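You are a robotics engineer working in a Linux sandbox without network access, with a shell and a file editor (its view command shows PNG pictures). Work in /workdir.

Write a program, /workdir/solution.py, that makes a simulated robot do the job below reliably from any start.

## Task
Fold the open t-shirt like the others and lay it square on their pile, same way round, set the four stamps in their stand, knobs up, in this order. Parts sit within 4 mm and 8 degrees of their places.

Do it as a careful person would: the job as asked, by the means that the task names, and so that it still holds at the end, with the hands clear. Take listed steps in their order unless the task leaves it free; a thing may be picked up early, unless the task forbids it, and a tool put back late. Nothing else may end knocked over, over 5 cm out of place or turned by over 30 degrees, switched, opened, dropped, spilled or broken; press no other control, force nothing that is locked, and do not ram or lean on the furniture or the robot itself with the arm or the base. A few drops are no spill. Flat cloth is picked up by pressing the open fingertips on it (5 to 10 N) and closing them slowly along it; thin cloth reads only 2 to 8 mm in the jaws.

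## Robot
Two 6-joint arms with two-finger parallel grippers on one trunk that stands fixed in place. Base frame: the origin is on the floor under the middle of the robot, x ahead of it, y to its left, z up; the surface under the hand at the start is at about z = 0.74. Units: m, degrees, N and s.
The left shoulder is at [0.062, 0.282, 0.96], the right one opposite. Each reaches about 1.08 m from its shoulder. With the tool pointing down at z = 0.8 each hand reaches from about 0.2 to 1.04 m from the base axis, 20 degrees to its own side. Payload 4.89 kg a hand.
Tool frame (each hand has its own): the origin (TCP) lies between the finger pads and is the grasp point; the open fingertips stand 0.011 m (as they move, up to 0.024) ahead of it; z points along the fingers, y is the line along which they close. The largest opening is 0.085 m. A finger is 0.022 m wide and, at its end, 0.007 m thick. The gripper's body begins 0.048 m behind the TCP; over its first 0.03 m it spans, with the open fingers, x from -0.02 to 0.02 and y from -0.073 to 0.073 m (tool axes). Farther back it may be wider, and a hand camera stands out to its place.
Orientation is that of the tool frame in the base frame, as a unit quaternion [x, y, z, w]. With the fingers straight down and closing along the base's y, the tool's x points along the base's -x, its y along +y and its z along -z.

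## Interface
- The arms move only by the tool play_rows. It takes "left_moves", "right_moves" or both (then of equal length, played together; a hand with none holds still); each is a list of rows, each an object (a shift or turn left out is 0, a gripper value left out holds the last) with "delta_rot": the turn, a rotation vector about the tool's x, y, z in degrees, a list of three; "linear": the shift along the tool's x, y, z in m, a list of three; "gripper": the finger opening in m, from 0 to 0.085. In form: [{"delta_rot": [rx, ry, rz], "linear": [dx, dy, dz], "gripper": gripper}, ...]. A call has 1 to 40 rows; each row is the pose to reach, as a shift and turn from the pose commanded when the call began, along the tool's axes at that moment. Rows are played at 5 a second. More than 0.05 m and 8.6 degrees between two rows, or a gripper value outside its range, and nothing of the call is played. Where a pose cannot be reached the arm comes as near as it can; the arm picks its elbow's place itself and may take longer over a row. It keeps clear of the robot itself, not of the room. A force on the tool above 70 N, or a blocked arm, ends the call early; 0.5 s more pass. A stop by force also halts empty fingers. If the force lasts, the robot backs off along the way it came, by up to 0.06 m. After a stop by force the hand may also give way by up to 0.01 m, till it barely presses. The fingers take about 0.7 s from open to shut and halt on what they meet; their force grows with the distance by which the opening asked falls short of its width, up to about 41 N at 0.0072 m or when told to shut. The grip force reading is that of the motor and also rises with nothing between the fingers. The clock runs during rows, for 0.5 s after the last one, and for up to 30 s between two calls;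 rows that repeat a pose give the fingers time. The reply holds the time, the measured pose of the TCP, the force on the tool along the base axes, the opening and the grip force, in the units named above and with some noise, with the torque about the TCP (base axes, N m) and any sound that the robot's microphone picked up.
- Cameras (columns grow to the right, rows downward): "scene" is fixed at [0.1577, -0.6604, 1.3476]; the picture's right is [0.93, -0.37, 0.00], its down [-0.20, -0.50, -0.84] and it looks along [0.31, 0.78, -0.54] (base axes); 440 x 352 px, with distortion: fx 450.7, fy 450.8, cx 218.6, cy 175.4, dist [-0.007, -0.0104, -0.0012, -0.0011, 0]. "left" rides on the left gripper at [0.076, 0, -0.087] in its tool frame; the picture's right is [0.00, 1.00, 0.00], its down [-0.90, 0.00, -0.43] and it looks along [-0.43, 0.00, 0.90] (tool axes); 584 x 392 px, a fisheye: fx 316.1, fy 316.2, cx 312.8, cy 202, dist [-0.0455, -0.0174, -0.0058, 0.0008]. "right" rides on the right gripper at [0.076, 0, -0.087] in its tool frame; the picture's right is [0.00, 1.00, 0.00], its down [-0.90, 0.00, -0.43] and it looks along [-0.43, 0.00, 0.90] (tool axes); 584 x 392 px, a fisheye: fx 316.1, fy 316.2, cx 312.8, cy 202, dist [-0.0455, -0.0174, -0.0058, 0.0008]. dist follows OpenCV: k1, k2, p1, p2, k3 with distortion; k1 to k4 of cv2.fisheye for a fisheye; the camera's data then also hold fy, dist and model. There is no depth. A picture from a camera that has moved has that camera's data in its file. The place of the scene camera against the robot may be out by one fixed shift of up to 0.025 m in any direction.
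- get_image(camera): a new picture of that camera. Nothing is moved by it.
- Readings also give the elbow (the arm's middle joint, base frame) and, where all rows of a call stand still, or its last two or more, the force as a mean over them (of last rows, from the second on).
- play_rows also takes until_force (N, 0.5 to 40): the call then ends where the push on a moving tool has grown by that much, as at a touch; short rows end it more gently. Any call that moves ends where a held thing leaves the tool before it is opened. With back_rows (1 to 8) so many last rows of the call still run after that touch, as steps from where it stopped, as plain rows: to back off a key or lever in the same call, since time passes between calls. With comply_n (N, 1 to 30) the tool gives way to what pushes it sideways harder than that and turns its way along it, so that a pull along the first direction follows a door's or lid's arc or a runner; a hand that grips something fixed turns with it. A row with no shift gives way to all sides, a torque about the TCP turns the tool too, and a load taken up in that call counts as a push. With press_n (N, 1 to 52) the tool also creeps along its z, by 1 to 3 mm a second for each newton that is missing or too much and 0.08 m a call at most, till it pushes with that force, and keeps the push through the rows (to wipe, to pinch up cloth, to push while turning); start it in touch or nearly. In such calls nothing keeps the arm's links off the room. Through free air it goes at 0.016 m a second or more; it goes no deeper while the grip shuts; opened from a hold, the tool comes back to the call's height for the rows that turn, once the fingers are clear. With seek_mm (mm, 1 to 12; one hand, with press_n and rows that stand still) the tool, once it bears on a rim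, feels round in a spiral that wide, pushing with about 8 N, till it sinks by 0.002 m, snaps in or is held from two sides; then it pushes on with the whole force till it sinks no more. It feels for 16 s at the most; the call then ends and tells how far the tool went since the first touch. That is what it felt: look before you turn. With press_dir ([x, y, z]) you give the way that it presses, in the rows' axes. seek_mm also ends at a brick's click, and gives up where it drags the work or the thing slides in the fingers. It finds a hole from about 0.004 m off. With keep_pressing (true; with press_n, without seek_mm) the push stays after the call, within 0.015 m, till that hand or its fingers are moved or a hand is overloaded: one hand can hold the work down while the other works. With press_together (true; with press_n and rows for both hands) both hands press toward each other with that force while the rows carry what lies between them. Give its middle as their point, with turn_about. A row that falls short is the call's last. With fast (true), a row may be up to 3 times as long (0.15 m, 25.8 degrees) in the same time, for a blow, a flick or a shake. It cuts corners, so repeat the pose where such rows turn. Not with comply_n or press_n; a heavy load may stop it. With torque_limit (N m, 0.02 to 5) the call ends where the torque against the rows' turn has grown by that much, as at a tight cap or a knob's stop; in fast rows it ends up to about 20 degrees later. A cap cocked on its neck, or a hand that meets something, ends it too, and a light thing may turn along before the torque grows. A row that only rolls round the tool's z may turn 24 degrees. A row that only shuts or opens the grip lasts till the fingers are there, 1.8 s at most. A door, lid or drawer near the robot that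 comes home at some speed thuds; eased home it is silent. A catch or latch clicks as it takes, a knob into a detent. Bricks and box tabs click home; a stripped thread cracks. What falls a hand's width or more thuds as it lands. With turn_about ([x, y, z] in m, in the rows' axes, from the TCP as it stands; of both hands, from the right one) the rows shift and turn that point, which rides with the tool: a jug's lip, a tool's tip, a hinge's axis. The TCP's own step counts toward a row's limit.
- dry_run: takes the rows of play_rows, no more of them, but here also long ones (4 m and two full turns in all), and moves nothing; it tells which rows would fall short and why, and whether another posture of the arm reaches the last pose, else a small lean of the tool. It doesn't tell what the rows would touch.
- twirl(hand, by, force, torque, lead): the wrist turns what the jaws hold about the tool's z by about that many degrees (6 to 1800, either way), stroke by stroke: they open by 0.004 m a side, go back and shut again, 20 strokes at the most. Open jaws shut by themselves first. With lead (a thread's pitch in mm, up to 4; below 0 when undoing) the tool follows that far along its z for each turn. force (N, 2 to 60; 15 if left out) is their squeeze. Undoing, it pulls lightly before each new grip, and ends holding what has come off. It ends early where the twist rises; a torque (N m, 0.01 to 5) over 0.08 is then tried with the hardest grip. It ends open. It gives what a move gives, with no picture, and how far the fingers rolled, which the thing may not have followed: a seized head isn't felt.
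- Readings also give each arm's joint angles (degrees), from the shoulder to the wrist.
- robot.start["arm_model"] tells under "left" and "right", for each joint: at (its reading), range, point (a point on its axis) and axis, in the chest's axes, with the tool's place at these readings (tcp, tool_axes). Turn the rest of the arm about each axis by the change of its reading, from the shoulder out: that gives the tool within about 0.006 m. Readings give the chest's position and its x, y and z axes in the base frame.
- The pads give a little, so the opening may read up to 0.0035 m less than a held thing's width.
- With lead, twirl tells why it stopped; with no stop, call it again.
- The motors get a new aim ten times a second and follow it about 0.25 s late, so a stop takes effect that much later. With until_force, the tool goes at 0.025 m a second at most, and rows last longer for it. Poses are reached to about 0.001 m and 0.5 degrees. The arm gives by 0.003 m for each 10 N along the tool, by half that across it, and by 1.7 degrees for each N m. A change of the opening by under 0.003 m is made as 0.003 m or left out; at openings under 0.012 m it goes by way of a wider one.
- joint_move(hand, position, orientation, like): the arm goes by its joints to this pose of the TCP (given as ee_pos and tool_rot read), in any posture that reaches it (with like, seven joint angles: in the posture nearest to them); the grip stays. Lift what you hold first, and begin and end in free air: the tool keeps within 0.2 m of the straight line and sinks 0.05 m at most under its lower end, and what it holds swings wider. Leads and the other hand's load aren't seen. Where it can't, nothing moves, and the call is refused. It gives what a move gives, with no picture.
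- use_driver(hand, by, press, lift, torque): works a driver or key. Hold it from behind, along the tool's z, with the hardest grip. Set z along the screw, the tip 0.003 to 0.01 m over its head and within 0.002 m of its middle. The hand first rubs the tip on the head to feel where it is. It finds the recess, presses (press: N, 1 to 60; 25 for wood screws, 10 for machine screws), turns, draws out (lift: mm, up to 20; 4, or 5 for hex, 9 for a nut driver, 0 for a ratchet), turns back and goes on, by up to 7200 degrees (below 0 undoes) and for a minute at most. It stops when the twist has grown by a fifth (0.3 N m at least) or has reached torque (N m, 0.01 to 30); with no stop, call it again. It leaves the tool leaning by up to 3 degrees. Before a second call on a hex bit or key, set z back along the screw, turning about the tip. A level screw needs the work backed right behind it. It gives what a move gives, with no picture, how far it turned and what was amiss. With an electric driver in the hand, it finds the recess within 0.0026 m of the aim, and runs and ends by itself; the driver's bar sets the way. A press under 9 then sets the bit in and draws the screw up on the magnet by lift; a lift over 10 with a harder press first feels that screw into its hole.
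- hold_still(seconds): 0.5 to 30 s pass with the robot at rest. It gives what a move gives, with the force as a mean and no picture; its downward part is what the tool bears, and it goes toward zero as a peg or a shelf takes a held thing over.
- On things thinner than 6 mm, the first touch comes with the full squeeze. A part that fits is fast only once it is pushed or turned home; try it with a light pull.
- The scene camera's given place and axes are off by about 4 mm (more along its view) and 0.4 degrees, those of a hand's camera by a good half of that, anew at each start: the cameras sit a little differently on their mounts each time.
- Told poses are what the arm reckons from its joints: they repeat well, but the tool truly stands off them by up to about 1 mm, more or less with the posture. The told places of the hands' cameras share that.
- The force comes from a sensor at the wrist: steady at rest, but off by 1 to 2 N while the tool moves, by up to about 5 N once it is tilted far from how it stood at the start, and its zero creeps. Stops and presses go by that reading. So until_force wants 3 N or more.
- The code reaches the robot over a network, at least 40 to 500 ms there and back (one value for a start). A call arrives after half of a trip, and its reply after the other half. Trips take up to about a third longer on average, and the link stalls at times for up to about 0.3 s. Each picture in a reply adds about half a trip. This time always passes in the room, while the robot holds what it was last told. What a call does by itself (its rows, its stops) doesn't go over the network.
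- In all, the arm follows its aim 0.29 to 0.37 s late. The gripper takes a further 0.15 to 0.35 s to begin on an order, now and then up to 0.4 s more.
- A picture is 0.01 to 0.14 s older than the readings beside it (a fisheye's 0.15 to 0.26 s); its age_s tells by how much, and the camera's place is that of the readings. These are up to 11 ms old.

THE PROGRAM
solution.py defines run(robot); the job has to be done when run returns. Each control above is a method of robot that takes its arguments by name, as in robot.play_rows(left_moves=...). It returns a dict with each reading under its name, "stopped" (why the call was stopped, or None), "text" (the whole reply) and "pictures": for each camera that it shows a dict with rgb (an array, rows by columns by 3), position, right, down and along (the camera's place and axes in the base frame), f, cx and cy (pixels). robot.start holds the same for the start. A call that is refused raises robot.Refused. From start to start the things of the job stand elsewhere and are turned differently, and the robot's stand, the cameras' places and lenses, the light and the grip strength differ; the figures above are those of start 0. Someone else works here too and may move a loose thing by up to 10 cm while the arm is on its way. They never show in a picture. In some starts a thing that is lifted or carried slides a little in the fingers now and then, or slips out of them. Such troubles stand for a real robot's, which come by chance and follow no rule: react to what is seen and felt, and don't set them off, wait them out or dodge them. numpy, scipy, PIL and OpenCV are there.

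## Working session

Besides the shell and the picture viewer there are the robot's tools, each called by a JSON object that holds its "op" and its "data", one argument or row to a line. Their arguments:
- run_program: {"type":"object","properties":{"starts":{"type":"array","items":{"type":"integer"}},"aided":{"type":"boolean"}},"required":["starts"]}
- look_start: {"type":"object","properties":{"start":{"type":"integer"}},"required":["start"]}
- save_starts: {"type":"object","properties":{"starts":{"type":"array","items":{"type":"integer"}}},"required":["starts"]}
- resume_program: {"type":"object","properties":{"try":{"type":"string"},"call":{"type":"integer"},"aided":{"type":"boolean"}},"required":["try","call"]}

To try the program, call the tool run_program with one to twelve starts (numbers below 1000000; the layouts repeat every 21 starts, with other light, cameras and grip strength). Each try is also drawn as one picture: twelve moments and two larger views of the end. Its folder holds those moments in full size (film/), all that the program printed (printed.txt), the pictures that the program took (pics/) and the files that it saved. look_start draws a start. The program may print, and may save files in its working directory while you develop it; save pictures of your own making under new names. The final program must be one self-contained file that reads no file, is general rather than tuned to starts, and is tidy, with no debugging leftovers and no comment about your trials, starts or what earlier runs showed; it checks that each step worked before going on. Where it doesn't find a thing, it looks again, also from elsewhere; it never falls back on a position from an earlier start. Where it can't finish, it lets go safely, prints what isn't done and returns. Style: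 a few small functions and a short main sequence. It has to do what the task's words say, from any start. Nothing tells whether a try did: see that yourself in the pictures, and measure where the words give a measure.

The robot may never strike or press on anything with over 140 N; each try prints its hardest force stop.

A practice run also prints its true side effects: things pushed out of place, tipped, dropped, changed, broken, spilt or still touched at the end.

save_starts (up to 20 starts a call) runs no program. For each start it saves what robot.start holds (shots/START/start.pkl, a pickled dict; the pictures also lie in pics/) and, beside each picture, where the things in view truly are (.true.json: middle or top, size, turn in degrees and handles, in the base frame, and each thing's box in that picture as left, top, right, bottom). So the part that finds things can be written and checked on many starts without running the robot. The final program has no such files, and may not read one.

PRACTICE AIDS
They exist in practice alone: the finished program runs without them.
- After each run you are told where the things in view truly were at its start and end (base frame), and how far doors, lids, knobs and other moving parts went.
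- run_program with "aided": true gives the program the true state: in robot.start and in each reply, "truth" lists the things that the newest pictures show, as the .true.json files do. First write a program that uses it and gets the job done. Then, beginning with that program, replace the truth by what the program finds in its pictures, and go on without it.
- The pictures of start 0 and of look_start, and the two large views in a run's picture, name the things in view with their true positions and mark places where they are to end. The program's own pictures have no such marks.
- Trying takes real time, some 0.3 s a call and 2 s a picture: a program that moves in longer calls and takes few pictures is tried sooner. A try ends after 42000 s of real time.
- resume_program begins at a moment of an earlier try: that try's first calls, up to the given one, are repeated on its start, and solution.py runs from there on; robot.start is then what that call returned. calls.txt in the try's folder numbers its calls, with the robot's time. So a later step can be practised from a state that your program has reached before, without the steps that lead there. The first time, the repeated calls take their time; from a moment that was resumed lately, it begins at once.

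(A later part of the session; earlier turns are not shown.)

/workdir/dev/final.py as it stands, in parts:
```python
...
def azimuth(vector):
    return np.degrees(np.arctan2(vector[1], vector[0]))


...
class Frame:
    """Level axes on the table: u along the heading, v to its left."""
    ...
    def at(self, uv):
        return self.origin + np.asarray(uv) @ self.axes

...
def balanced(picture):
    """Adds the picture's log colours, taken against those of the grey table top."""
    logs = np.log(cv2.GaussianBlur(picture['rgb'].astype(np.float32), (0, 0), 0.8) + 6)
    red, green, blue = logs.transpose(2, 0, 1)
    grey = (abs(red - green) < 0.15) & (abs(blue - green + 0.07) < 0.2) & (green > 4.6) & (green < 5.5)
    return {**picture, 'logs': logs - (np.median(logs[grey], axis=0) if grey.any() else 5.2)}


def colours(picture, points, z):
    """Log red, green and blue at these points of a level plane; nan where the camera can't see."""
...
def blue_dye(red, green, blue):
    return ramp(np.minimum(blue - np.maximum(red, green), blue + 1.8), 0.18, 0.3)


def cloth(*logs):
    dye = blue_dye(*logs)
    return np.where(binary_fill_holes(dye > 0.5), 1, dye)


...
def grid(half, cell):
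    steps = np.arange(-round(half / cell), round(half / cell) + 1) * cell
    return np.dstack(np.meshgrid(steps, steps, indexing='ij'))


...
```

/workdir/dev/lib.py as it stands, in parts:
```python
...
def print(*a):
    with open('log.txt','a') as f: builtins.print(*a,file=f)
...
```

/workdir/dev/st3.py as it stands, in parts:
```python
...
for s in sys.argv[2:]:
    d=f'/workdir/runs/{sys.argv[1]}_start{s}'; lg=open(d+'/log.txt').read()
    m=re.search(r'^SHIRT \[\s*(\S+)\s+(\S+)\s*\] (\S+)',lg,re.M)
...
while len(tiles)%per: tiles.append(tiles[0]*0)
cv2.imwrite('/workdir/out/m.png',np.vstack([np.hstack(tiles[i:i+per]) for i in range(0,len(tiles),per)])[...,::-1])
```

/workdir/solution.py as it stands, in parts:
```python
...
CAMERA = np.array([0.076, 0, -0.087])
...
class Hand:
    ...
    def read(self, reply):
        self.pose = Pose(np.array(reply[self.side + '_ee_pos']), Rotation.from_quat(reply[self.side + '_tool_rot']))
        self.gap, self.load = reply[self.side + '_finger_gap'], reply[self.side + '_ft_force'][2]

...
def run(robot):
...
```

```bash
cd /workdir; cat > dev/t9.py <<'E'
# smoke test of solution.py against a stub that replays the pictures of a recorded run (nearest pose, in order)
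import pickle,glob,sys,traceback
exec(open('/workdir/solution.py').read())
runs=sys.argv[1:]
snaps=[(f,pickle.load(open(f,'rb'))[0]) for r in runs for f in sorted(glob.glob(f'/workdir/runs/{r}/snap*.pkl')) if not any(k in f for k in('under','grip','hang','_one','side'))]
class Stub:
    class Refused(Exception): pass
    def __init__(s):
        s.start=pickle.load(open(f'/workdir/shots/{int(runs[0].split("start")[1])%21}/start.pkl','rb')); s.r=dict(s.start); s.i=0; s.n=0
    def play_rows(s,**k):
        s.n+=1; s.r['stopped']=None
        for h in ('left','right'):
            if h+'_moves' in k:
                rows=k[h+'_moves']; assert 1<=len(rows)<=40
                P=np.array([[0,0,0]]+[r['linear'] for r in rows]); assert np.linalg.norm(np.diff(P,axis=0),axis=1).max()<=.05
                row=rows[-1]; R=Rotation.from_quat(s.r[h+'_tool_rot'])
                p=np.array(s.r[h+'_ee_pos'])+R.apply(row['linear'])
                if k.get('until_force')==3: p[2]=.805; s.r['stopped']='touch'
                s.r[h+'_ee_pos']=list(p); s.r[h+'_tool_rot']=list((R*Rotation.from_rotvec(row['delta_rot'],degrees=True)).as_quat())
                g=[r['gripper'] for r in rows if 'gripper' in r]
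                assert all(0<=x<=.085 for x in g),g
                if g: s.r[h+'_finger_gap']=max(g[-1],s.thick)
        return dict(s.r)
    thick=.004
    def dry_run(s,**k): return {'text':'ok'}
    def get_image(s,camera):
        p=np.array(s.r[camera+'_ee_pos'])+Rotation.from_quat(s.r[camera+'_tool_rot']).apply(CAMERA)
        d=[np.linalg.norm(c['position']-p)+(.004*(j-s.i) if j>s.i else .03+.03*(s.i-j)) for j,(f,c) in enumerate(snaps)]
        s.i=int(np.argmin(d)); print('pic',snaps[s.i][0][-16:],round(min(d),3),[f.name for f in traceback.extract_stack()[2:-2]])
        return {'pictures':{camera:snaps[s.i][1]}}
_s=set_stamps
def set_stamps(h): h[0].robot.thick=.0255; _s(h)
r=Stub(); run(r); print(r.n,'moves')
E
python3 dev/t9.py 027_start66 2>&1 | cut -c1-150 | tail -70
```

```text
pic /snap01_look.pkl 0.032 ['fold_shirt', 'locate', 'sightings', 'look']
pic /snap02_look.pkl 0.007 ['fold_shirt', 'find_pile', 'locate', 'sightings', 'look']
pic /snap03_look.pkl 0.043 ['fold_shirt', 'find_pile', 'locate', 'look']
pic /snap04_flat.pkl 0.033 ['fold_shirt', 'locate', 'sightings', 'look']
pic /snap05_flat.pkl 0.036 ['fold_shirt', 'locate', 'look']
pic /snap05_flat.pkl 0.106 ['fold_shirt', 'locate', 'sightings', 'look']
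pic /snap06_half.pkl 0.239 ['fold_shirt', 'locate', 'sightings', 'look']
pic nap12_packet.pkl 0.04 ['fold_shirt', 'locate', 'look']
pic 6/snap16_pre.pkl 0.073 ['fold_shirt', 'locate', 'sightings', 'look']
pic /snap22_look.pkl 0.082 ['fold_shirt', 'locate', 'sightings', 'look']
pic 6/snap20_fin.pkl 0.374 ['fold_shirt', 'locate', 'sightings', 'look']
pic /snap22_look.pkl 0.24 ['fold_shirt', 'locate', 'sightings', 'look']
Not done: folding the t-shirt on to its pile; the open t-shirt was not found.
pic /snap25_look.pkl 0.015 ['set_stamps', 'set_stamps', 'locate', 'sightings', 'look']
pic /snap34_look.pkl 0.043 ['set_stamps', 'set_stamps', 'camera_bias', 'pinpoint']
pic /snap34_look.pkl 0.037 ['set_stamps', 'set_stamps', 'camera_bias', 'pinpoint']
pic /snap35_look.pkl 0.006 ['set_stamps', 'set_stamps', 'locate', 'sightings', 'look']
pic /snap36_look.pkl 0.006 ['set_stamps', 'set_stamps', 'filled_holes', 'look']
pic /snap37_look.pkl 0.005 ['set_stamps', 'set_stamps', 'next_stamp', 'sightings', 'look']
pic /snap38_look.pkl 0.009 ['set_stamps', 'set_stamps', 'next_stamp', 'pinpoint']
pic /snap39_look.pkl 0.005 ['set_stamps', 'set_stamps', 'move_stamp', 'pinpoint']
pic /snap40_look.pkl 0.005 ['set_stamps', 'set_stamps', 'locate', 'sightings', 'look']
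pic /snap41_look.pkl 0.005 ['set_stamps', 'set_stamps', 'filled_holes', 'look']
pic /snap42_look.pkl 0.006 ['set_stamps', 'set_stamps', 'next_stamp', 'sightings', 'look']
pic /snap43_look.pkl 0.016 ['set_stamps', 'set_stamps', 'next_stamp', 'pinpoint']
pic /snap44_look.pkl 0.004 ['set_stamps', 'set_stamps', 'move_stamp', 'pinpoint']
pic /snap45_look.pkl 0.005 ['set_stamps', 'set_stamps', 'locate', 'sightings', 'look']
pic /snap46_look.pkl 0.006 ['set_stamps', 'set_stamps', 'filled_holes', 'look']
77 moves
```

```bash
cd /workdir; python3 - <<'E'
s=open('dev/t9.py').read()
s=s.replace("        d=[np.linalg","""        st=[f.name for f in traceback.extract_stack()]
        tags={'fold_in_half':['flat'],'fold_side':['half'],'survey_pile':['pile'],'lift_packet':['packet'],'draw_square':['pre','mid'],'check_square':['fin']}
        for fn,tg in tags.items():
            if fn in st:
                L=[x for x in snaps if any(x[0].endswith('_'+t+'.pkl') for t in tg)]; k=s.cnt[fn]=s.cnt.get(fn,-1)+1
                print('pic',L[k][0][-16:],fn); return {'pictures':{camera:L[k][1]}}
        if 'fold_shirt' in st:
            f,c=min([x for x in snaps[:3]+[x for x in snaps if '_pile' in x[0]]],key=lambda x:np.linalg.norm(x[1]['position']-p)); print('pic',f[-16:],st[3:-3]); return {'pictures':{camera:c}}
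        d=[np.linalg""").replace("    thick=.004","    thick=.004; cnt={}")
open('dev/t9.py','w').write(s)
E
python3 dev/t9.py 030_start135 027_start66 2>&1 | cut -c1-150 | head -24
```

```text
pic /snap01_look.pkl ['locate', 'sightings']
pic /snap02_look.pkl ['find_pile', 'locate', 'sightings']
pic /snap01_look.pkl ['locate', 'sightings']
pic /snap03_flat.pkl fold_in_half
pic /snap04_flat.pkl fold_in_half
pic /snap05_half.pkl fold_side
pic /snap06_half.pkl fold_side
pic /snap07_half.pkl fold_side
pic /snap08_half.pkl fold_side
pic /snap10_pile.pkl ['find_pile', 'locate', 'sightings']
pic /snap10_pile.pkl survey_pile
pic nap11_packet.pkl lift_packet
pic 5/snap15_pre.pkl draw_square
pic 5/snap21_mid.pkl draw_square
pic 5/snap22_fin.pkl check_square
pic /snap25_look.pkl 0.136 ['set_stamps', 'set_stamps', 'locate', 'sightings', 'look']
pic /snap34_look.pkl 0.043 ['set_stamps', 'set_stamps', 'camera_bias', 'pinpoint']
pic /snap34_look.pkl 0.037 ['set_stamps', 'set_stamps', 'camera_bias', 'pinpoint']
pic /snap35_look.pkl 0.005 ['set_stamps', 'set_stamps', 'locate', 'sightings', 'look']
pic /snap36_look.pkl 0.006 ['set_stamps', 'set_stamps', 'filled_holes', 'look']
pic /snap37_look.pkl 0.005 ['set_stamps', 'set_stamps', 'next_stamp', 'sightings', 'look']
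pic /snap38_look.pkl 0.008 ['set_stamps', 'set_stamps', 'next_stamp', 'pinpoint']
pic /snap39_look.pkl 0.005 ['set_stamps', 'set_stamps', 'move_stamp', 'pinpoint']
pic /snap40_look.pkl 0.005 ['set_stamps', 'set_stamps', 'locate', 'sightings', 'look']
```

{"op": "run_program", "data": {
  "starts": [141,142,143,144,145,146,147,148,149,150,151,152]
}}

```text
start 141: the program ran to its end; ended at 359 s after 336 calls; force stops 0; side effects: none; picture: runs/031_start141/film.png
truly, at the start (base frame, m): blue t-shirt middle [0.506, -0.25, 0.742], its own corners (two of the hem, then the upper outer ends) [[0.284, -0.428, 0.742], [0.266, -0.096, 0.742], [0.608, 0.008, 0.743], [0.634, -0.496, 0.743]], the middle of its top edge [0.709, -0.239, 0.742], 100% lying open; round stamp middle [0.313, 0.146, 0.763], turned -69.0 degrees; round stamp middle [0.37, -0.056, 0.763], turned -96.0 degrees; round stamp middle [0.464, 0.097, 0.763], turned -91.0 degrees; round stamp middle [0.392, 0.231, 0.763], turned -26.0 degrees; stamp stand middle [0.565, 0.15, 0.749], turned -90.0 degrees; kit case middle [0.855, 0.11, 0.757], turned 90.0 degrees
truly, at the end (base frame, m): blue t-shirt middle [0.437, -0.653, 0.792], its own corners (two of the hem, then the upper outer ends) [[0.38, -0.616, 0.791], [0.403, -0.684, 0.792], [0.443, -0.596, 0.788], [0.493, -0.681, 0.783]], the middle of its top edge [0.544, -0.593, 0.783], 28% lying open; round stamp middle [0.566, 0.179, 0.769], turned -47.0 degrees; round stamp middle [0.566, 0.123, 0.769], turned -69.0 degrees; round stamp middle [0.565, 0.067, 0.769], turned -87.0 degrees; round stamp middle [0.565, 0.234, 0.769], turned -16.0 degrees; folded blue t-shirt middle [0.446, -0.641, 0.771], turned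 -60.0 degrees; folded blue t-shirt middle [0.442, -0.642, 0.75], turned -63.0 degrees; hexagonal resist block middle [0.75, -0.545, 0.758], turned 107.0 degrees

start 142: the program ran to its end; ended at 400 s after 324 calls; force stops 0; side effects: none; picture: runs/031_start142/film.png
truly, at the start (base frame, m): blue t-shirt middle [0.506, -0.25, 0.742], its own corners (two of the hem, then the upper outer ends) [[0.283, -0.428, 0.742], [0.266, -0.096, 0.742], [0.608, 0.008, 0.743], [0.634, -0.496, 0.743]], the middle of its top edge [0.709, -0.239, 0.742], 100% lying open; round stamp middle [0.378, 0.078, 0.763], turned 64.0 degrees; round stamp middle [0.417, -0.041, 0.763], turned -125.0 degrees; round stamp middle [0.303, 0.134, 0.763], turned 171.0 degrees; round stamp middle [0.469, 0.26, 0.763], turned 121.0 degrees; stamp stand middle [0.565, 0.15, 0.749], turned -90.0 degrees; hexagonal resist block middle [0.75, -0.545, 0.758], turned 107.0 degrees; kit case middle [0.855, 0.11, 0.757], turned 90.0 degrees; napkin middle [0.88, -0.26, 0.741], its own corners [[1.044, -0.128, 0.741], [0.748, -0.097, 0.742], [0.722, -0.392, 0.741], [1.008, -0.422, 0.741]], 99% lying open; blue indigo pot middle [0.825, -0.545, 0.766], turned 90.0 degrees; square resist block middle [0.788, -0.625, 0.758], turned 107.0 degrees; triangular resist block middle [0.893, -0.547, 0.758], turned 107.0 degrees; folded blue t-shirt middle [0.51, -0.657, 0.771], turned -58.0 degrees
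truly, at the end (base frame, m): blue t-shirt middle [0.492, -0.667, 0.793], its own corners (two of the hem, then the upper outer ends) [[0.429, -0.638, 0.791], [0.469, -0.709, 0.79], [0.485, -0.623, 0.79], [0.535, -0.686, 0.782]], the middle of its top edge [0.594, -0.602, 0.783], 29% lying open; round stamp middle [0.565, 0.065, 0.769], turned 76.0 degrees; round stamp middle [0.566, 0.121, 0.769], turned -106.0 degrees; round stamp middle [0.564, 0.233, 0.769], turned -160.0 degrees; round stamp middle [0.565, 0.177, 0.769], turned 117.0 degrees; folded blue t-shirt middle [0.51, -0.658, 0.771], turned -58.0 degrees; folded blue t-shirt middle [0.505, -0.659, 0.75], turned -61.0 degrees; hexagonal resist block middle [0.75, -0.545, 0.758], turned 107.0 degrees

start 143: the program ran to its end; ended at 512 s after 416 calls; force stops 0; side effects: none; picture: runs/031_start143/film.png
truly, at the start (base frame, m): blue t-shirt middle [0.744, 0.25, 0.742], its own corners (two of the hem, then the upper outer ends) [[0.966, 0.428, 0.742], [0.984, 0.096, 0.742], [0.642, -0.008, 0.743], [0.616, 0.496, 0.743]], the middle of its top edge [0.541, 0.239, 0.742], 100% lying open; round stamp middle [0.871, -0.106, 0.763], turned 81.0 degrees; round stamp middle [0.946, -0.071, 0.763], turned -66.0 degrees; round stamp middle [0.923, -0.187, 0.763], turned -144.0 degrees; round stamp middle [0.842, -0.003, 0.763], turned 104.0 degrees; stamp stand middle [0.685, -0.15, 0.749], turned 90.0 degrees; kit case middle [0.395, -0.11, 0.757], turned -90.0 degrees; napkin middle [0.37, 0.26, 0.741], its own corners [[0.206, 0.127, 0.741], [0.502, 0.097, 0.742], [0.528, 0.392, 0.741], [0.242, 0.422, 0.741]], 99% lying open; hexagonal resist block middle [0.5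, 0.545, 0.758], turned -73.0 degrees
truly, at the end (base frame, m): blue t-shirt middle [0.791, 0.663, 0.794], its own corners (two of the hem, then the upper outer ends) [[0.823, 0.614, 0.791], [0.845, 0.664, 0.783], [0.757, 0.614, 0.798], [0.777, 0.723, 0.783]], the middle of its top edge [0.673, 0.681, 0.783], 26% lying open; round stamp middle [0.685, -0.234, 0.769], turned 76.0 degrees; round stamp middle [0.684, -0.122, 0.769], turned -61.0 degrees; round stamp middle [0.685, -0.066, 0.769], turned -129.0 degrees; round stamp middle [0.685, -0.178, 0.769], turned 97.0 degrees; blue indigo pot middle [0.425, 0.545, 0.766], turned -90.0 degrees; hexagonal resist block middle [0.5, 0.545, 0.758], turned -73.0 degrees; red madder pot middle [0.387, 0.625, 0.766], turned -90.0 degrees; square resist block middle [0.462, 0.625, 0.758], turned -73.0 degrees; triangular resist block middle [0.356, 0.547, 0.758], turned -73.0 degrees; napkin middle [0.37, 0.26, 0.741], its own corners [[0.206, 0.127, 0.741], [0.502, 0.097, 0.742], [0.528, 0.392, 0.741], [0.242, 0.422, 0.741]], 99% lying open; folded blue t-shirt middle [0.777, 0.65, 0.771], turned 77.0 degrees

start 144: the program ran to its end; ended at 378 s after 520 calls; force stops 0; side effects: none; picture: runs/031_start144/film.png
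truly, at the start (base frame, m): blue t-shirt middle [0.806, -0.25, 0.742], its own corners (two of the hem, then the upper outer ends) [[0.583, -0.428, 0.742], [0.566, -0.096, 0.742], [0.908, 0.008, 0.743], [0.934, -0.496, 0.743]], the middle of its top edge [1.009, -0.239, 0.742], 100% lying open; round stamp middle [0.771, 0.147, 0.763], turned -76.0 degrees; round stamp middle [0.657, 0.232, 0.763], turned -23.0 degrees; round stamp middle [0.722, 0.048, 0.763], turned -4.0 degrees; round stamp middle [0.6, 0.093, 0.763], turned -89.0 degrees; stamp stand middle [0.865, 0.15, 0.749], turned -90.0 degrees
truly, at the end (base frame, m): blue t-shirt middle [0.834, -0.656, 0.795], its own corners (two of the hem, then the upper outer ends) [[0.778, -0.634, 0.792], [0.793, -0.686, 0.786], [0.853, -0.591, 0.792], [0.885, -0.706, 0.783]], the middle of its top edge [0.936, -0.597, 0.784], 25% lying open; round stamp middle [0.866, 0.124, 0.769], turned -75.0 degrees; round stamp middle [0.865, 0.18, 0.769], turned -23.0 degrees; round stamp middle [0.866, 0.068, 0.769], turned 2.0 degrees; round stamp middle [0.866, 0.235, 0.769], turned -71.0 degrees

start 145: the program ran to its end; ended at 360 s after 376 calls; force stops 0; side effects: none; picture: runs/031_start145/film.png
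truly, at the start (base frame, m): blue t-shirt middle [0.744, 0.25, 0.742], its own corners (two of the hem, then the upper outer ends) [[0.966, 0.428, 0.742], [0.984, 0.096, 0.742], [0.642, -0.008, 0.743], [0.616, 0.496, 0.743]], the middle of its top edge [0.541, 0.239, 0.742], 100% lying open; round stamp middle [0.796, 0.05, 0.763], turned -78.0 degrees; round stamp middle [0.791, -0.028, 0.763], turned -12.0 degrees; round stamp middle [0.933, -0.142, 0.763], turned -70.0 degrees; round stamp middle [0.774, -0.209, 0.763], turned -104.0 degrees; kit case middle [0.395, -0.11, 0.757], turned -90.0 degrees; stamp stand middle [0.685, -0.15, 0.749], turned 90.0 degrees; napkin middle [0.37, 0.26, 0.741], its own corners [[0.206, 0.127, 0.741], [0.502, 0.097, 0.742], [0.528, 0.392, 0.741], [0.242, 0.422, 0.741]], 99% lying open; hexagonal resist block middle [0.5, 0.545, 0.758], turned -73.0 degrees; blue indigo pot middle [0.425, 0.545, 0.766], turned -90.0 degrees
truly, at the end (base frame, m): blue t-shirt middle [0.777, 0.678, 0.794], its own corners (two of the hem, then the upper outer ends) [[0.802, 0.613, 0.791], [0.823, 0.679, 0.792], [0.732, 0.64, 0.792], [0.743, 0.722, 0.782]], the middle of its top edge [0.664, 0.701, 0.783], 26% lying open; round stamp middle [0.685, -0.067, 0.769], turned -81.0 degrees; round stamp middle [0.685, -0.178, 0.769], turned -20.0 degrees; round stamp middle [0.685, -0.234, 0.769], turned -71.0 degrees; round stamp middle [0.685, -0.123, 0.769], turned -95.0 degrees; blue indigo pot middle [0.425, 0.545, 0.766], turned -90.0 degrees; hexagonal resist block middle [0.5, 0.545, 0.758], turned -73.0 degrees; red madder pot middle [0.387, 0.625, 0.766], turned -90.0 degrees; square resist block middle [0.462, 0.625, 0.758], turned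 -73.0 degrees; triangular resist block middle [0.356, 0.547, 0.758], turned -73.0 degrees; purple logwood pot middle [0.312, 0.625, 0.766], turned -90.0 degrees; napkin middle [0.37, 0.26, 0.741], its own corners [[0.206, 0.127, 0.741], [0.502, 0.097, 0.742], [0.528, 0.392, 0.741], [0.242, 0.422, 0.741]], 99% lying open; folded blue t-shirt middle [0.761, 0.676, 0.771], turned 70.0 degrees

start 146: the program ran to its end; ended at 380 s after 329 calls; force stops 0; side effects: none; picture: runs/031_start146/film.png
truly, at the start (base frame, m): blue t-shirt middle [0.744, 0.2, 0.742], its own corners (two of the hem, then the upper outer ends) [[0.966, 0.378, 0.742], [0.984, 0.046, 0.742], [0.642, -0.058, 0.743], [0.616, 0.446, 0.743]], the middle of its top edge [0.541, 0.189, 0.742], 100% lying open; round stamp middle [0.79, -0.004, 0.763], turned 1.0 degrees; round stamp middle [0.815, -0.089, 0.763], turned -142.0 degrees; round stamp middle [0.795, -0.313, 0.763], turned 162.0 degrees; round stamp middle [0.892, -0.203, 0.763], turned 25.0 degrees; stamp stand middle [0.685, -0.2, 0.749], turned 90.0 degrees; kit case middle [0.395, -0.16, 0.757], turned -90.0 degrees; napkin middle [0.37, 0.21, 0.741], its own corners [[0.206, 0.077, 0.741], [0.502, 0.047, 0.742], [0.528, 0.342, 0.741], [0.242, 0.372, 0.741]], 99% lying open; hexagonal resist block middle [0.5, 0.495, 0.758], turned -73.0 degrees; blue indigo pot middle [0.425, 0.495, 0.766], turned -90.0 degrees
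truly, at the end (base frame, m): blue t-shirt middle [0.759, 0.623, 0.795], its own corners (two of the hem, then the upper outer ends) [[0.803, 0.586, 0.793], [0.809, 0.631, 0.788], [0.735, 0.571, 0.803], [0.716, 0.648, 0.782]], the middle of its top edge [0.642, 0.599, 0.783], 26% lying open; round stamp middle [0.685, -0.116, 0.769], turned -3.0 degrees; round stamp middle [0.686, -0.228, 0.769], turned -149.0 degrees; round stamp middle [0.686, -0.172, 0.769], turned 176.0 degrees; round stamp middle [0.685, -0.284, 0.769], turned 22.0 degrees; blue indigo pot middle [0.425, 0.495, 0.766], turned -90.0 degrees; red madder pot middle [0.387, 0.575, 0.766], turned -90.0 degrees; square resist block middle [0.462, 0.575, 0.758], turned -73.0 degrees; hexagonal resist block middle [0.5, 0.495, 0.758], turned -73.0 degrees; triangular resist block middle [0.356, 0.497, 0.758], turned -73.0 degrees; purple logwood pot middle [0.312, 0.575, 0.766], turned -90.0 degrees; yellow weld pot middle [0.275, 0.495, 0.766], turned -90.0 degrees; folded blue t-shirt middle [0.746, 0.618, 0.771], turned 94.0 degrees; folded blue t-shirt middle [0.746, 0.613, 0.75], turned 92.0 degrees

start 147: the program ran to its end; ended at 375 s after 332 calls; force stops 0; side effects: none; picture: runs/031_start147/film.png
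truly, at the start (base frame, m): blue t-shirt middle [0.506, -0.25, 0.742], its own corners (two of the hem, then the upper outer ends) [[0.283, -0.428, 0.742], [0.266, -0.096, 0.742], [0.608, 0.008, 0.743], [0.634, -0.496, 0.743]], the middle of its top edge [0.709, -0.239, 0.742], 100% lying open; round stamp middle [0.33, 0.109, 0.763], turned 72.0 degrees; round stamp middle [0.319, 0.242, 0.763], turned 2.0 degrees; round stamp middle [0.407, -0.052, 0.763], turned -17.0 degrees; round stamp middle [0.457, 0.216, 0.763], turned 17.0 degrees; stamp stand middle [0.565, 0.15, 0.749], turned -90.0 degrees; kit case middle [0.855, 0.11, 0.757], turned 90.0 degrees; napkin middle [0.88, -0.26, 0.741], its own corners [[1.044, -0.128, 0.741], [0.748, -0.097, 0.742], [0.722, -0.392, 0.741], [1.008, -0.422, 0.741]], 99% lying open
truly, at the end (base frame, m): blue t-shirt middle [0.452, -0.629, 0.794], its own corners (two of the hem, then the upper outer ends) [[0.415, -0.584, 0.792], [0.395, -0.633, 0.788], [0.476, -0.586, 0.797], [0.474, -0.655, 0.782]], the middle of its top edge [0.573, -0.644, 0.783], 27% lying open; round stamp middle [0.567, 0.179, 0.769], turned 95.0 degrees; round stamp middle [0.566, 0.234, 0.769], turned 17.0 degrees; round stamp middle [0.567, 0.067, 0.769], turned 2.0 degrees; round stamp middle [0.567, 0.123, 0.769], turned 14.0 degrees; folded blue t-shirt middle [0.465, -0.622, 0.771], turned -98.0 degrees; folded blue t-shirt middle [0.464, -0.624, 0.75], turned -100.0 degrees; hexagonal resist block middle [0.75, -0.545, 0.758], turned 107.0 degrees

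start 148: the program ran to its end; ended at 393 s after 327 calls; force stops 0; side effects: none; picture: runs/031_start148/film.png
truly, at the start (base frame, m): blue t-shirt middle [0.744, 0.2, 0.742], its own corners (two of the hem, then the upper outer ends) [[0.966, 0.378, 0.742], [0.984, 0.046, 0.742], [0.642, -0.058, 0.743], [0.616, 0.446, 0.743]], the middle of its top edge [0.541, 0.189, 0.742], 100% lying open; round stamp middle [0.914, -0.312, 0.763], turned 148.0 degrees; round stamp middle [0.873, -0.218, 0.763], turned 143.0 degrees; round stamp middle [0.855, -0.135, 0.763], turned 81.0 degrees; round stamp middle [0.78, -0.216, 0.763], turned -12.0 degrees; kit case middle [0.395, -0.16, 0.757], turned -90.0 degrees; stamp stand middle [0.685, -0.2, 0.749], turned 90.0 degrees; napkin middle [0.37, 0.21, 0.741], its own corners [[0.206, 0.077, 0.741], [0.502, 0.047, 0.742], [0.528, 0.342, 0.741], [0.242, 0.372, 0.741]], 99% lying open; hexagonal resist block middle [0.5, 0.495, 0.758], turned -73.0 degrees; blue indigo pot middle [0.425, 0.495, 0.766], turned -90.0 degrees
truly, at the end (base frame, m): blue t-shirt middle [0.759, 0.645, 0.794], its own corners (two of the hem, then the upper outer ends) [[0.801, 0.613, 0.801], [0.81, 0.675, 0.786], [0.754, 0.601, 0.787], [0.705, 0.668, 0.783]], the middle of its top edge [0.645, 0.606, 0.783], 28% lying open; round stamp middle [0.686, -0.116, 0.769], turned 166.0 degrees; round stamp middle [0.686, -0.173, 0.769], turned 151.0 degrees; round stamp middle [0.686, -0.228, 0.769], turned 78.0 degrees; round stamp middle [0.686, -0.285, 0.769], turned -15.0 degrees; blue indigo pot middle [0.425, 0.495, 0.766], turned -90.0 degrees; red madder pot middle [0.387, 0.575, 0.766], turned -90.0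 degrees; square resist block middle [0.462, 0.575, 0.758], turned -73.0 degrees; hexagonal resist block middle [0.5, 0.495, 0.758], turned -73.0 degrees; triangular resist block middle [0.356, 0.497, 0.758], turned -73.0 degrees; purple logwood pot middle [0.312, 0.575, 0.766], turned -90.0 degrees; folded blue t-shirt middle [0.746, 0.638, 0.771], turned 108.0 degrees; folded blue t-shirt middle [0.748, 0.631, 0.75], turned 105.0 degrees

start 149: the program ran to its end; ended at 440 s after 363 calls; force stops 0; side effects: none; picture: runs/031_start149/film.png
truly, at the start (base frame, m): blue t-shirt middle [0.744, 0.15, 0.742], its own corners (two of the hem, then the upper outer ends) [[0.966, 0.328, 0.742], [0.984, -0.004, 0.742], [0.642, -0.108, 0.743], [0.616, 0.396, 0.743]], the middle of its top edge [0.541, 0.139, 0.742], 100% lying open; round stamp middle [0.922, -0.083, 0.763], turned -154.0 degrees; round stamp middle [0.78, -0.139, 0.763], turned 20.0 degrees; round stamp middle [0.857, -0.17, 0.763], turned -144.0 degrees; round stamp middle [0.873, -0.365, 0.763], turned 126.0 degrees; stamp stand middle [0.685, -0.25, 0.749], turned 90.0 degrees; kit case middle [0.395, -0.21, 0.757], turned -90.0 degrees; napkin middle [0.37, 0.16, 0.741], its own corners [[0.206, 0.027, 0.741], [0.502, -0.003, 0.742], [0.528, 0.292, 0.741], [0.242, 0.322, 0.741]], 99% lying open; hexagonal resist block middle [0.5, 0.445, 0.758], turned -73.0 degrees; blue indigo pot middle [0.425, 0.445, 0.766], turned -90.0 degrees
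truly, at the end (base frame, m): blue t-shirt middle [0.753, 0.529, 0.792], its own corners (two of the hem, then the upper outer ends) [[0.776, 0.452, 0.791], [0.801, 0.531, 0.787], [0.709, 0.489, 0.787], [0.734, 0.569, 0.783]], the middle of its top edge [0.634, 0.565, 0.783], 30% lying open; round stamp middle [0.684, -0.222, 0.769], turned -157.0 degrees; round stamp middle [0.685, -0.278, 0.769], turned 11.0 degrees; round stamp middle [0.685, -0.336, 0.769], turned -147.0 degrees; round stamp middle [0.685, -0.167, 0.769], turned 144.0 degrees; red madder pot middle [0.387, 0.525, 0.766], turned -90.0 degrees; square resist block middle [0.462, 0.525, 0.758], turned -73.0 degrees; blue indigo pot middle [0.425, 0.445, 0.766], turned -90.0 degrees; purple logwood pot middle [0.312, 0.525, 0.766], turned -90.0 degrees; hexagonal resist block middle [0.5, 0.445, 0.758], turned -73.0 degrees; triangular resist block middle [0.356, 0.447, 0.758], turned -73.0 degrees; folded blue t-shirt middle [0.739, 0.531, 0.771], turned 77.0 degrees; folded blue t-shirt middle [0.741, 0.53, 0.75], turned 75.0 degrees; kit case middle [0.395, -0.21, 0.757], turned -90.0 degrees

start 150: the program ran to its end; ended at 447 s after 348 calls; force stops 0; side effects: none; picture: runs/031_start150/film.png
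truly, at the start (base frame, m): blue t-shirt middle [0.744, 0.25, 0.742], its own corners (two of the hem, then the upper outer ends) [[0.966, 0.428, 0.742], [0.984, 0.096, 0.742], [0.642, -0.008, 0.743], [0.616, 0.496, 0.743]], the middle of its top edge [0.541, 0.239, 0.742], 100% lying open; round stamp middle [0.789, 0.005, 0.763], turned -69.0 degrees; round stamp middle [0.901, -0.16, 0.763], turned -62.0 degrees; round stamp middle [0.863, 0.042, 0.763], turned -89.0 degrees; round stamp middle [0.83, -0.077, 0.763], turned 30.0 degrees; stamp stand middle [0.685, -0.15, 0.749], turned 90.0 degrees; napkin middle [0.37, 0.26, 0.741], its own corners [[0.206, 0.127, 0.741], [0.502, 0.097, 0.742], [0.528, 0.392, 0.741], [0.242, 0.422, 0.741]], 99% lying open; kit case middle [0.395, -0.11, 0.757], turned -90.0 degrees
truly, at the end (base frame, m): blue t-shirt middle [0.798, 0.7, 0.794], its own corners (two of the hem, then the upper outer ends) [[0.855, 0.662, 0.792], [0.836, 0.735, 0.792], [0.777, 0.651, 0.796], [0.746, 0.729, 0.782]], the middle of its top edge [0.69, 0.652, 0.783], 26% lying open; round stamp middle [0.686, -0.121, 0.769], turned -74.0 degrees; round stamp middle [0.686, -0.177, 0.769], turned -57.0 degrees; round stamp middle [0.686, -0.064, 0.769], turned -89.0 degrees; round stamp middle [0.686, -0.232, 0.769], turned 25.0 degrees; blue indigo pot middle [0.425, 0.545, 0.766], turned -90.0 degrees; hexagonal resist block middle [0.5, 0.545, 0.758], turned -73.0 degrees; red madder pot middle [0.387, 0.625, 0.766], turned -90.0 degrees; square resist block middle [0.462, 0.625, 0.758], turned -73.0 degrees; triangular resist block middle [0.356, 0.547, 0.758], turned -73.0 degrees; purple logwood pot middle [0.312, 0.625, 0.766], turned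 -90.0 degrees; yellow weld pot middle [0.275, 0.545, 0.766], turned -90.0 degrees; napkin middle [0.37, 0.26, 0.741], its own corners [[0.206, 0.127, 0.741], [0.502, 0.097, 0.742], [0.528, 0.392, 0.741], [0.242, 0.422, 0.741]], 99% lying open

start 151: the program ran to its end; ended at 418 s after 360 calls; force stops 0; side effects: none; picture: runs/031_start151/film.png
truly, at the start (base frame, m): blue t-shirt middle [0.744, 0.1, 0.742], its own corners (two of the hem, then the upper outer ends) [[0.966, 0.278, 0.742], [0.984, -0.054, 0.742], [0.642, -0.158, 0.743], [0.616, 0.346, 0.743]], the middle of its top edge [0.541, 0.089, 0.742], 100% lying open; round stamp middle [0.825, -0.194, 0.763], turned -135.0 degrees; round stamp middle [0.903, -0.417, 0.763], turned 20.0 degrees; round stamp middle [0.921, -0.295, 0.763], turned 89.0 degrees; round stamp middle [0.758, -0.325, 0.763], turned 95.0 degrees; napkin middle [0.37, 0.11, 0.741], its own corners [[0.206, -0.023, 0.741], [0.502, -0.053, 0.742], [0.528, 0.242, 0.741], [0.242, 0.272, 0.741]], 99% lying open; stamp stand middle [0.685, -0.3, 0.749], turned 90.0 degrees; kit case middle [0.395, -0.26, 0.757], turned -90.0 degrees; hexagonal resist block middle [0.5, 0.395, 0.758], turned -73.0 degrees; blue indigo pot middle [0.425, 0.395, 0.766], turned -90.0 degrees
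truly, at the end (base frame, m): blue t-shirt middle [0.783, 0.503, 0.793], its own corners (two of the hem, then the upper outer ends) [[0.827, 0.46, 0.793], [0.838, 0.519, 0.788], [0.769, 0.449, 0.794], [0.753, 0.542, 0.782]], the middle of its top edge [0.664, 0.472, 0.783], 27% lying open; round stamp middle [0.685, -0.273, 0.769], turned -126.0 degrees; round stamp middle [0.685, -0.217, 0.769], turned 39.0 degrees; round stamp middle [0.685, -0.385, 0.769], turned 84.0 degrees; round stamp middle [0.686, -0.329, 0.769], turned 96.0 degrees; red madder pot middle [0.387, 0.475, 0.766], turned -90.0 degrees; square resist block middle [0.462, 0.475, 0.758], turned -73.0 degrees; blue indigo pot middle [0.425, 0.395, 0.766], turned -90.0 degrees; hexagonal resist block middle [0.5, 0.395, 0.758], turned -73.0 degrees; triangular resist block middle [0.356, 0.397, 0.758], turned -73.0 degrees; kit case middle [0.395, -0.26, 0.757], turned -90.0 degrees; folded blue t-shirt middle [0.771, 0.498, 0.771], turned 106.0 degrees; folded blue t-shirt middle [0.772, 0.49, 0.75], turned 104.0 degrees

start 152: the program ran to its end; ended at 382 s after 362 calls; force stops 0; side effects: none; picture: runs/031_start152/film.png
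truly, at the start (base frame, m): blue t-shirt middle [0.744, 0.2, 0.742], its own corners (two of the hem, then the upper outer ends) [[0.966, 0.378, 0.742], [0.984, 0.046, 0.742], [0.642, -0.058, 0.743], [0.616, 0.446, 0.743]], the middle of its top edge [0.541, 0.189, 0.742], 100% lying open; round stamp middle [0.837, -0.062, 0.763], turned 48.0 degrees; round stamp middle [0.89, -0.214, 0.763], turned 178.0 degrees; round stamp middle [0.901, -0.299, 0.763], turned -14.0 degrees; round stamp middle [0.958, -0.092, 0.763], turned -167.0 degrees; stamp stand middle [0.685, -0.2, 0.749], turned 90.0 degrees; kit case middle [0.395, -0.16, 0.757], turned -90.0 degrees; napkin middle [0.37, 0.21, 0.741], its own corners [[0.206, 0.077, 0.741], [0.502, 0.047, 0.742], [0.528, 0.342, 0.741], [0.242, 0.372, 0.741]], 99% lying open; hexagonal resist block middle [0.5, 0.495, 0.758], turned -73.0 degrees; blue indigo pot middle [0.425, 0.495, 0.766], turned -90.0 degrees
truly, at the end (base frame, m): blue t-shirt middle [0.787, 0.6, 0.794], its own corners (two of the hem, then the upper outer ends) [[0.808, 0.551, 0.795], [0.832, 0.609, 0.79], [0.756, 0.584, 0.786], [0.748, 0.633, 0.782]], the middle of its top edge [0.671, 0.62, 0.783], 26% lying open; round stamp middle [0.685, -0.228, 0.769], turned 40.0 degrees; round stamp middle [0.685, -0.284, 0.769], turned 177.0 degrees; round stamp middle [0.684, -0.116, 0.769], turned 4.0 degrees; round stamp middle [0.684, -0.171, 0.769], turned -166.0 degrees; blue indigo pot middle [0.425, 0.495, 0.766], turned -90.0 degrees; red madder pot middle [0.387, 0.575, 0.766], turned -90.0 degrees; square resist block middle [0.462, 0.575, 0.758], turned -73.0 degrees; hexagonal resist block middle [0.5, 0.495, 0.758], turned -73.0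 degrees; triangular resist block middle [0.356, 0.497, 0.758], turned -73.0 degrees; purple logwood pot middle [0.312, 0.575, 0.766], turned -90.0 degrees; yellow weld pot middle [0.275, 0.495, 0.766], turned -90.0 degrees; folded blue t-shirt middle [0.773, 0.59, 0.771], turned 75.0 degrees; folded blue t-shirt middle [0.775, 0.587, 0.75], turned 72.0 degrees
```

```bash
cd /workdir; cat runs/031_start*/printed.txt; cat dev/tp.py; cat runs/031_start141/pics/$(ls runs/031_start141/pics | grep json | tail -1); echo; cat > dev/piles.py <<'E'
import glob,pickle,json,re
T={}
for d in sorted(glob.glob('/workdir/runs/02[5-9]_start*'))+sorted(glob.glob('/workdir/runs/030_start*')):
    s=int(d.split('start')[1])%21
    if s in T: continue
    for f in sorted(glob.glob(d+'/snap*_pile.pkl')):
        tr=pickle.load(open(f,'rb'))[1] or []
        p=[t for t in tr if t['name']=='folded blue t-shirt' and t['centre'][2]>.76]
        if p: T[s]=p[0]['centre'][:2]+[p[0]['yaw']]
print(len(T),sorted(T.items())); json.dump(T,open('/workdir/dev/piles.json','w'))
E
python3 dev/piles.py
```

```text
def truepile(d,tr):
    import glob,re
    get=lambda tr:[t for t in tr or [] if t['name']=='folded blue t-shirt' and t['centre'][2]>.76]
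    p=get(tr)
    for f in sorted(glob.glob(d+'/snap*.pkl'))[::-1]:
        if p: break
        p=get(L(f)[1])
    if p: return np.array(p[0]['centre'][:2]),p[0]['yaw']+90
    m=re.search(r'^pile \[\s*(\S+)\s+(\S+)\s*\] (\S+)',open(d+'/log.txt').read(),re.M); return np.array([float(m[1]),float(m[2])]),float(m[3])
{"position": [0.5653, 0.1508, 1.1203], "right": [0.4755, 0.8798, 0.0018], "down": [0.8479, -0.4587, 0.266], "along": [0.2349, -0.1249, -0.964], "f": 316.1, "cx": 312.8, "cy": 202.0, "fy": 316.2, "dist": [-0.0455, -0.0174, -0.0058, 0.0008], "model": "fisheye", "age_s": 0.246}
21 [(0, [0.465, -0.621, -98.0]), (1, [0.746, 0.638, 108.0]), (2, [0.739, 0.531, 77.0]), (3, [0.791, 0.684, 107.0]), (4, [0.771, 0.498, 106.0]), (5, [0.773, 0.59, 75.0]), (6, [0.801, 0.499, 117.0]), (7, [0.809, 0.585, 113.0]), (8, [0.437, -0.609, -80.0]), (9, [0.776, 0.655, 98.0]), (10, [0.784, 0.588, 74.0]), (11, [0.524, -0.636, -109.0]), (12, [0.804, 0.509, 85.0]), (13, [0.707, 0.592, 105.0]), (14, [0.759, 0.678, 112.0]), (15, [0.446, -0.641, -60.0]), (16, [0.51, -0.657, -58.0]), (17, [0.776, 0.65, 77.0]), (18, [0.834, -0.637, -66.0]), (19, [0.76, 0.676, 70.0]), (20, [0.746, 0.618, 94.0])]
```

```bash
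cd /workdir; cat > dev/fv.py <<'E'
# fv.py batch starts... : from the program's own pictures: packet | laid | last look, in the true pile frame; prints measures
import sys,glob,json,os,cv2,numpy as np
exec(open('/workdir/dev/final.py').read())
P=json.load(open('/workdir/dev/piles.json')); res=float(os.environ.get('RES',.001)); per=int(os.environ.get('PER',2)); only=os.environ.get('ONLY')
def load(f):
    c={k:np.array(v) if isinstance(v,list) else v for k,v in json.load(open(f)).items()}; c['rgb']=cv2.imread(f[:-4]+'png')[...,::-1].copy(); return c
def aim(c,z=.76):
    d=c['along']*np.cos(np.radians(15.5))+c['down']*np.sin(np.radians(-15.5))*0; return c['position'][:2]
def view(c,fr,z,h=.15):
    us=np.arange(-h,h-1e-9,res); g=np.dstack(np.meshgrid(us,-us)); p=np.dstack([fr.at(g),np.full(g.shape[:2],z)])
    r=p-c['position']; x,y,d=(r@c[k] for k in('right','down','along')); off=np.hypot(x,y)+1e-9; an=np.arctan2(off,d); s=an*np.polyval([*c['dist'][::-1],1],an**2)/off
    im=cv2.remap(c['rgb'],(c['cx']+c['f']*x*s).astype('f4'),(c['cy']+c['fy']*y*s).astype('f4'),cv2.INTER_LINEAR); im=(255*(im/255.)**.8).astype(np.uint8)
    for v in(-.0945,.0945): im[int((h-v)/res),::4]=(255,255,0)
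    for u in(-.1145,.1145): im[::4,int((h+u)/res)]=(255,255,0)
    return im
tiles=[]
for s in sys.argv[2:]:
    x,y,yaw=P[str(int(s)%21)]; pile=Frame((x,y),yaw+90); d=f'/workdir/runs/{sys.argv[1]}_start{s}'
    C=[(int(os.path.basename(f).split('_')[0]),json.load(open(f))['position'],f) for f in glob.glob(d+'/pics/*.json') if '000_' not in f]; C.sort()
    near=[i for i,c in enumerate(C) if np.linalg.norm(np.array(c[1][:2])-pile.origin)<.13 and c[1][2]>1.0]
    seq=[near[-1]]
    while seq[0]-1 in near: seq.insert(0,seq[0]-1)
    fin=load(C[seq[-1]][2]); pre=load(C[seq[0]][2]); pk=load(C[seq[0]-1][2])
    sh=Frame(pk['position'][:2],(3 if y<0 else 183))
    g=grid(.16,.001); lg=colours(balanced(fin),pile.at(g),.794); m=cloth(*lg)>0; _,pa=cv2.connectedComponents(m.astype(np.uint8)); m=pa==pa[160,160]; p=g[m]
    lg=colours(balanced(fin),pile.at(g),.808); w=((blue_dye(*lg)<0)&(lg[0]>-.1)&(cv2.erode(m.astype(np.uint8),np.ones((5,5)))>0)).astype(np.uint8)
    n,_,st,ce=cv2.connectedComponentsWithStats(cv2.morphologyEx(w,cv2.MORPH_OPEN,np.ones((7,7)))); fl=np.array([ce[i][::-1]*.001-.16 for i in range(1,n) if st[i,4]>150])
    ang=''
    if len(fl)==5: a=fl[np.argsort(fl[:,0])[2:]]; a=a[np.argsort(a[:,1])]; ang='print v %+.0f turn %+.1f'%(1000*a[:,1].mean(),azimuth(a[2]-a[0])-90)
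    print(s,'looks',len(seq),'u %d..%d v %d..%d'%tuple(1000*np.r_[p[:,0].min(),p[:,0].max(),p[:,1].min(),p[:,1].max()]),ang)
    r=[view(fin,pile,.794)] if only else [view(pk,sh,.76),view(pre,pile,.797),view(fin,pile,.794)]
    im=np.hstack(r); cv2.putText(im,s,(4,18),0,.6,(255,0,0),2); tiles.append(im)
while len(tiles)%per: tiles.append(tiles[0]*0)
cv2.imwrite('/workdir/out/m.png',np.vstack([np.hstack(tiles[i:i+per]) for i in range(0,len(tiles),per)])[...,::-1])
E
python3 dev/fv.py 031 $(seq 141 152)
```

```text
141 looks 3 u -112..117 v -100..91 print v -4 turn -1.8
142 looks 3 u -118..109 v -99..92 print v -2 turn +0.3
143 looks 3 u -107..120 v -103..84 print v -12 turn +1.7
144 looks 3 u -110..116 v -101..91 print v -6 turn +2.2
145 looks 3 u -114..112 v -94..87 print v -1 turn +2.9
146 looks 3 u -109..119 v -92..87 print v +1 turn +2.2
147 looks 3 u -109..117 v -100..85 print v -7 turn -0.4
148 looks 3 u -110..114 v -93..86 print v -1 turn +0.5
149 looks 3 u -112..116 v -100..99 print v -8 turn +1.1
150 looks 3 u -112..116 v -103..84 print v -6 turn +2.0
151 looks 3 u -110..120 v -95..95 print v +1 turn -1.9
152 looks 3 u -108..115 v -96..88 print v -3 turn +2.3
```

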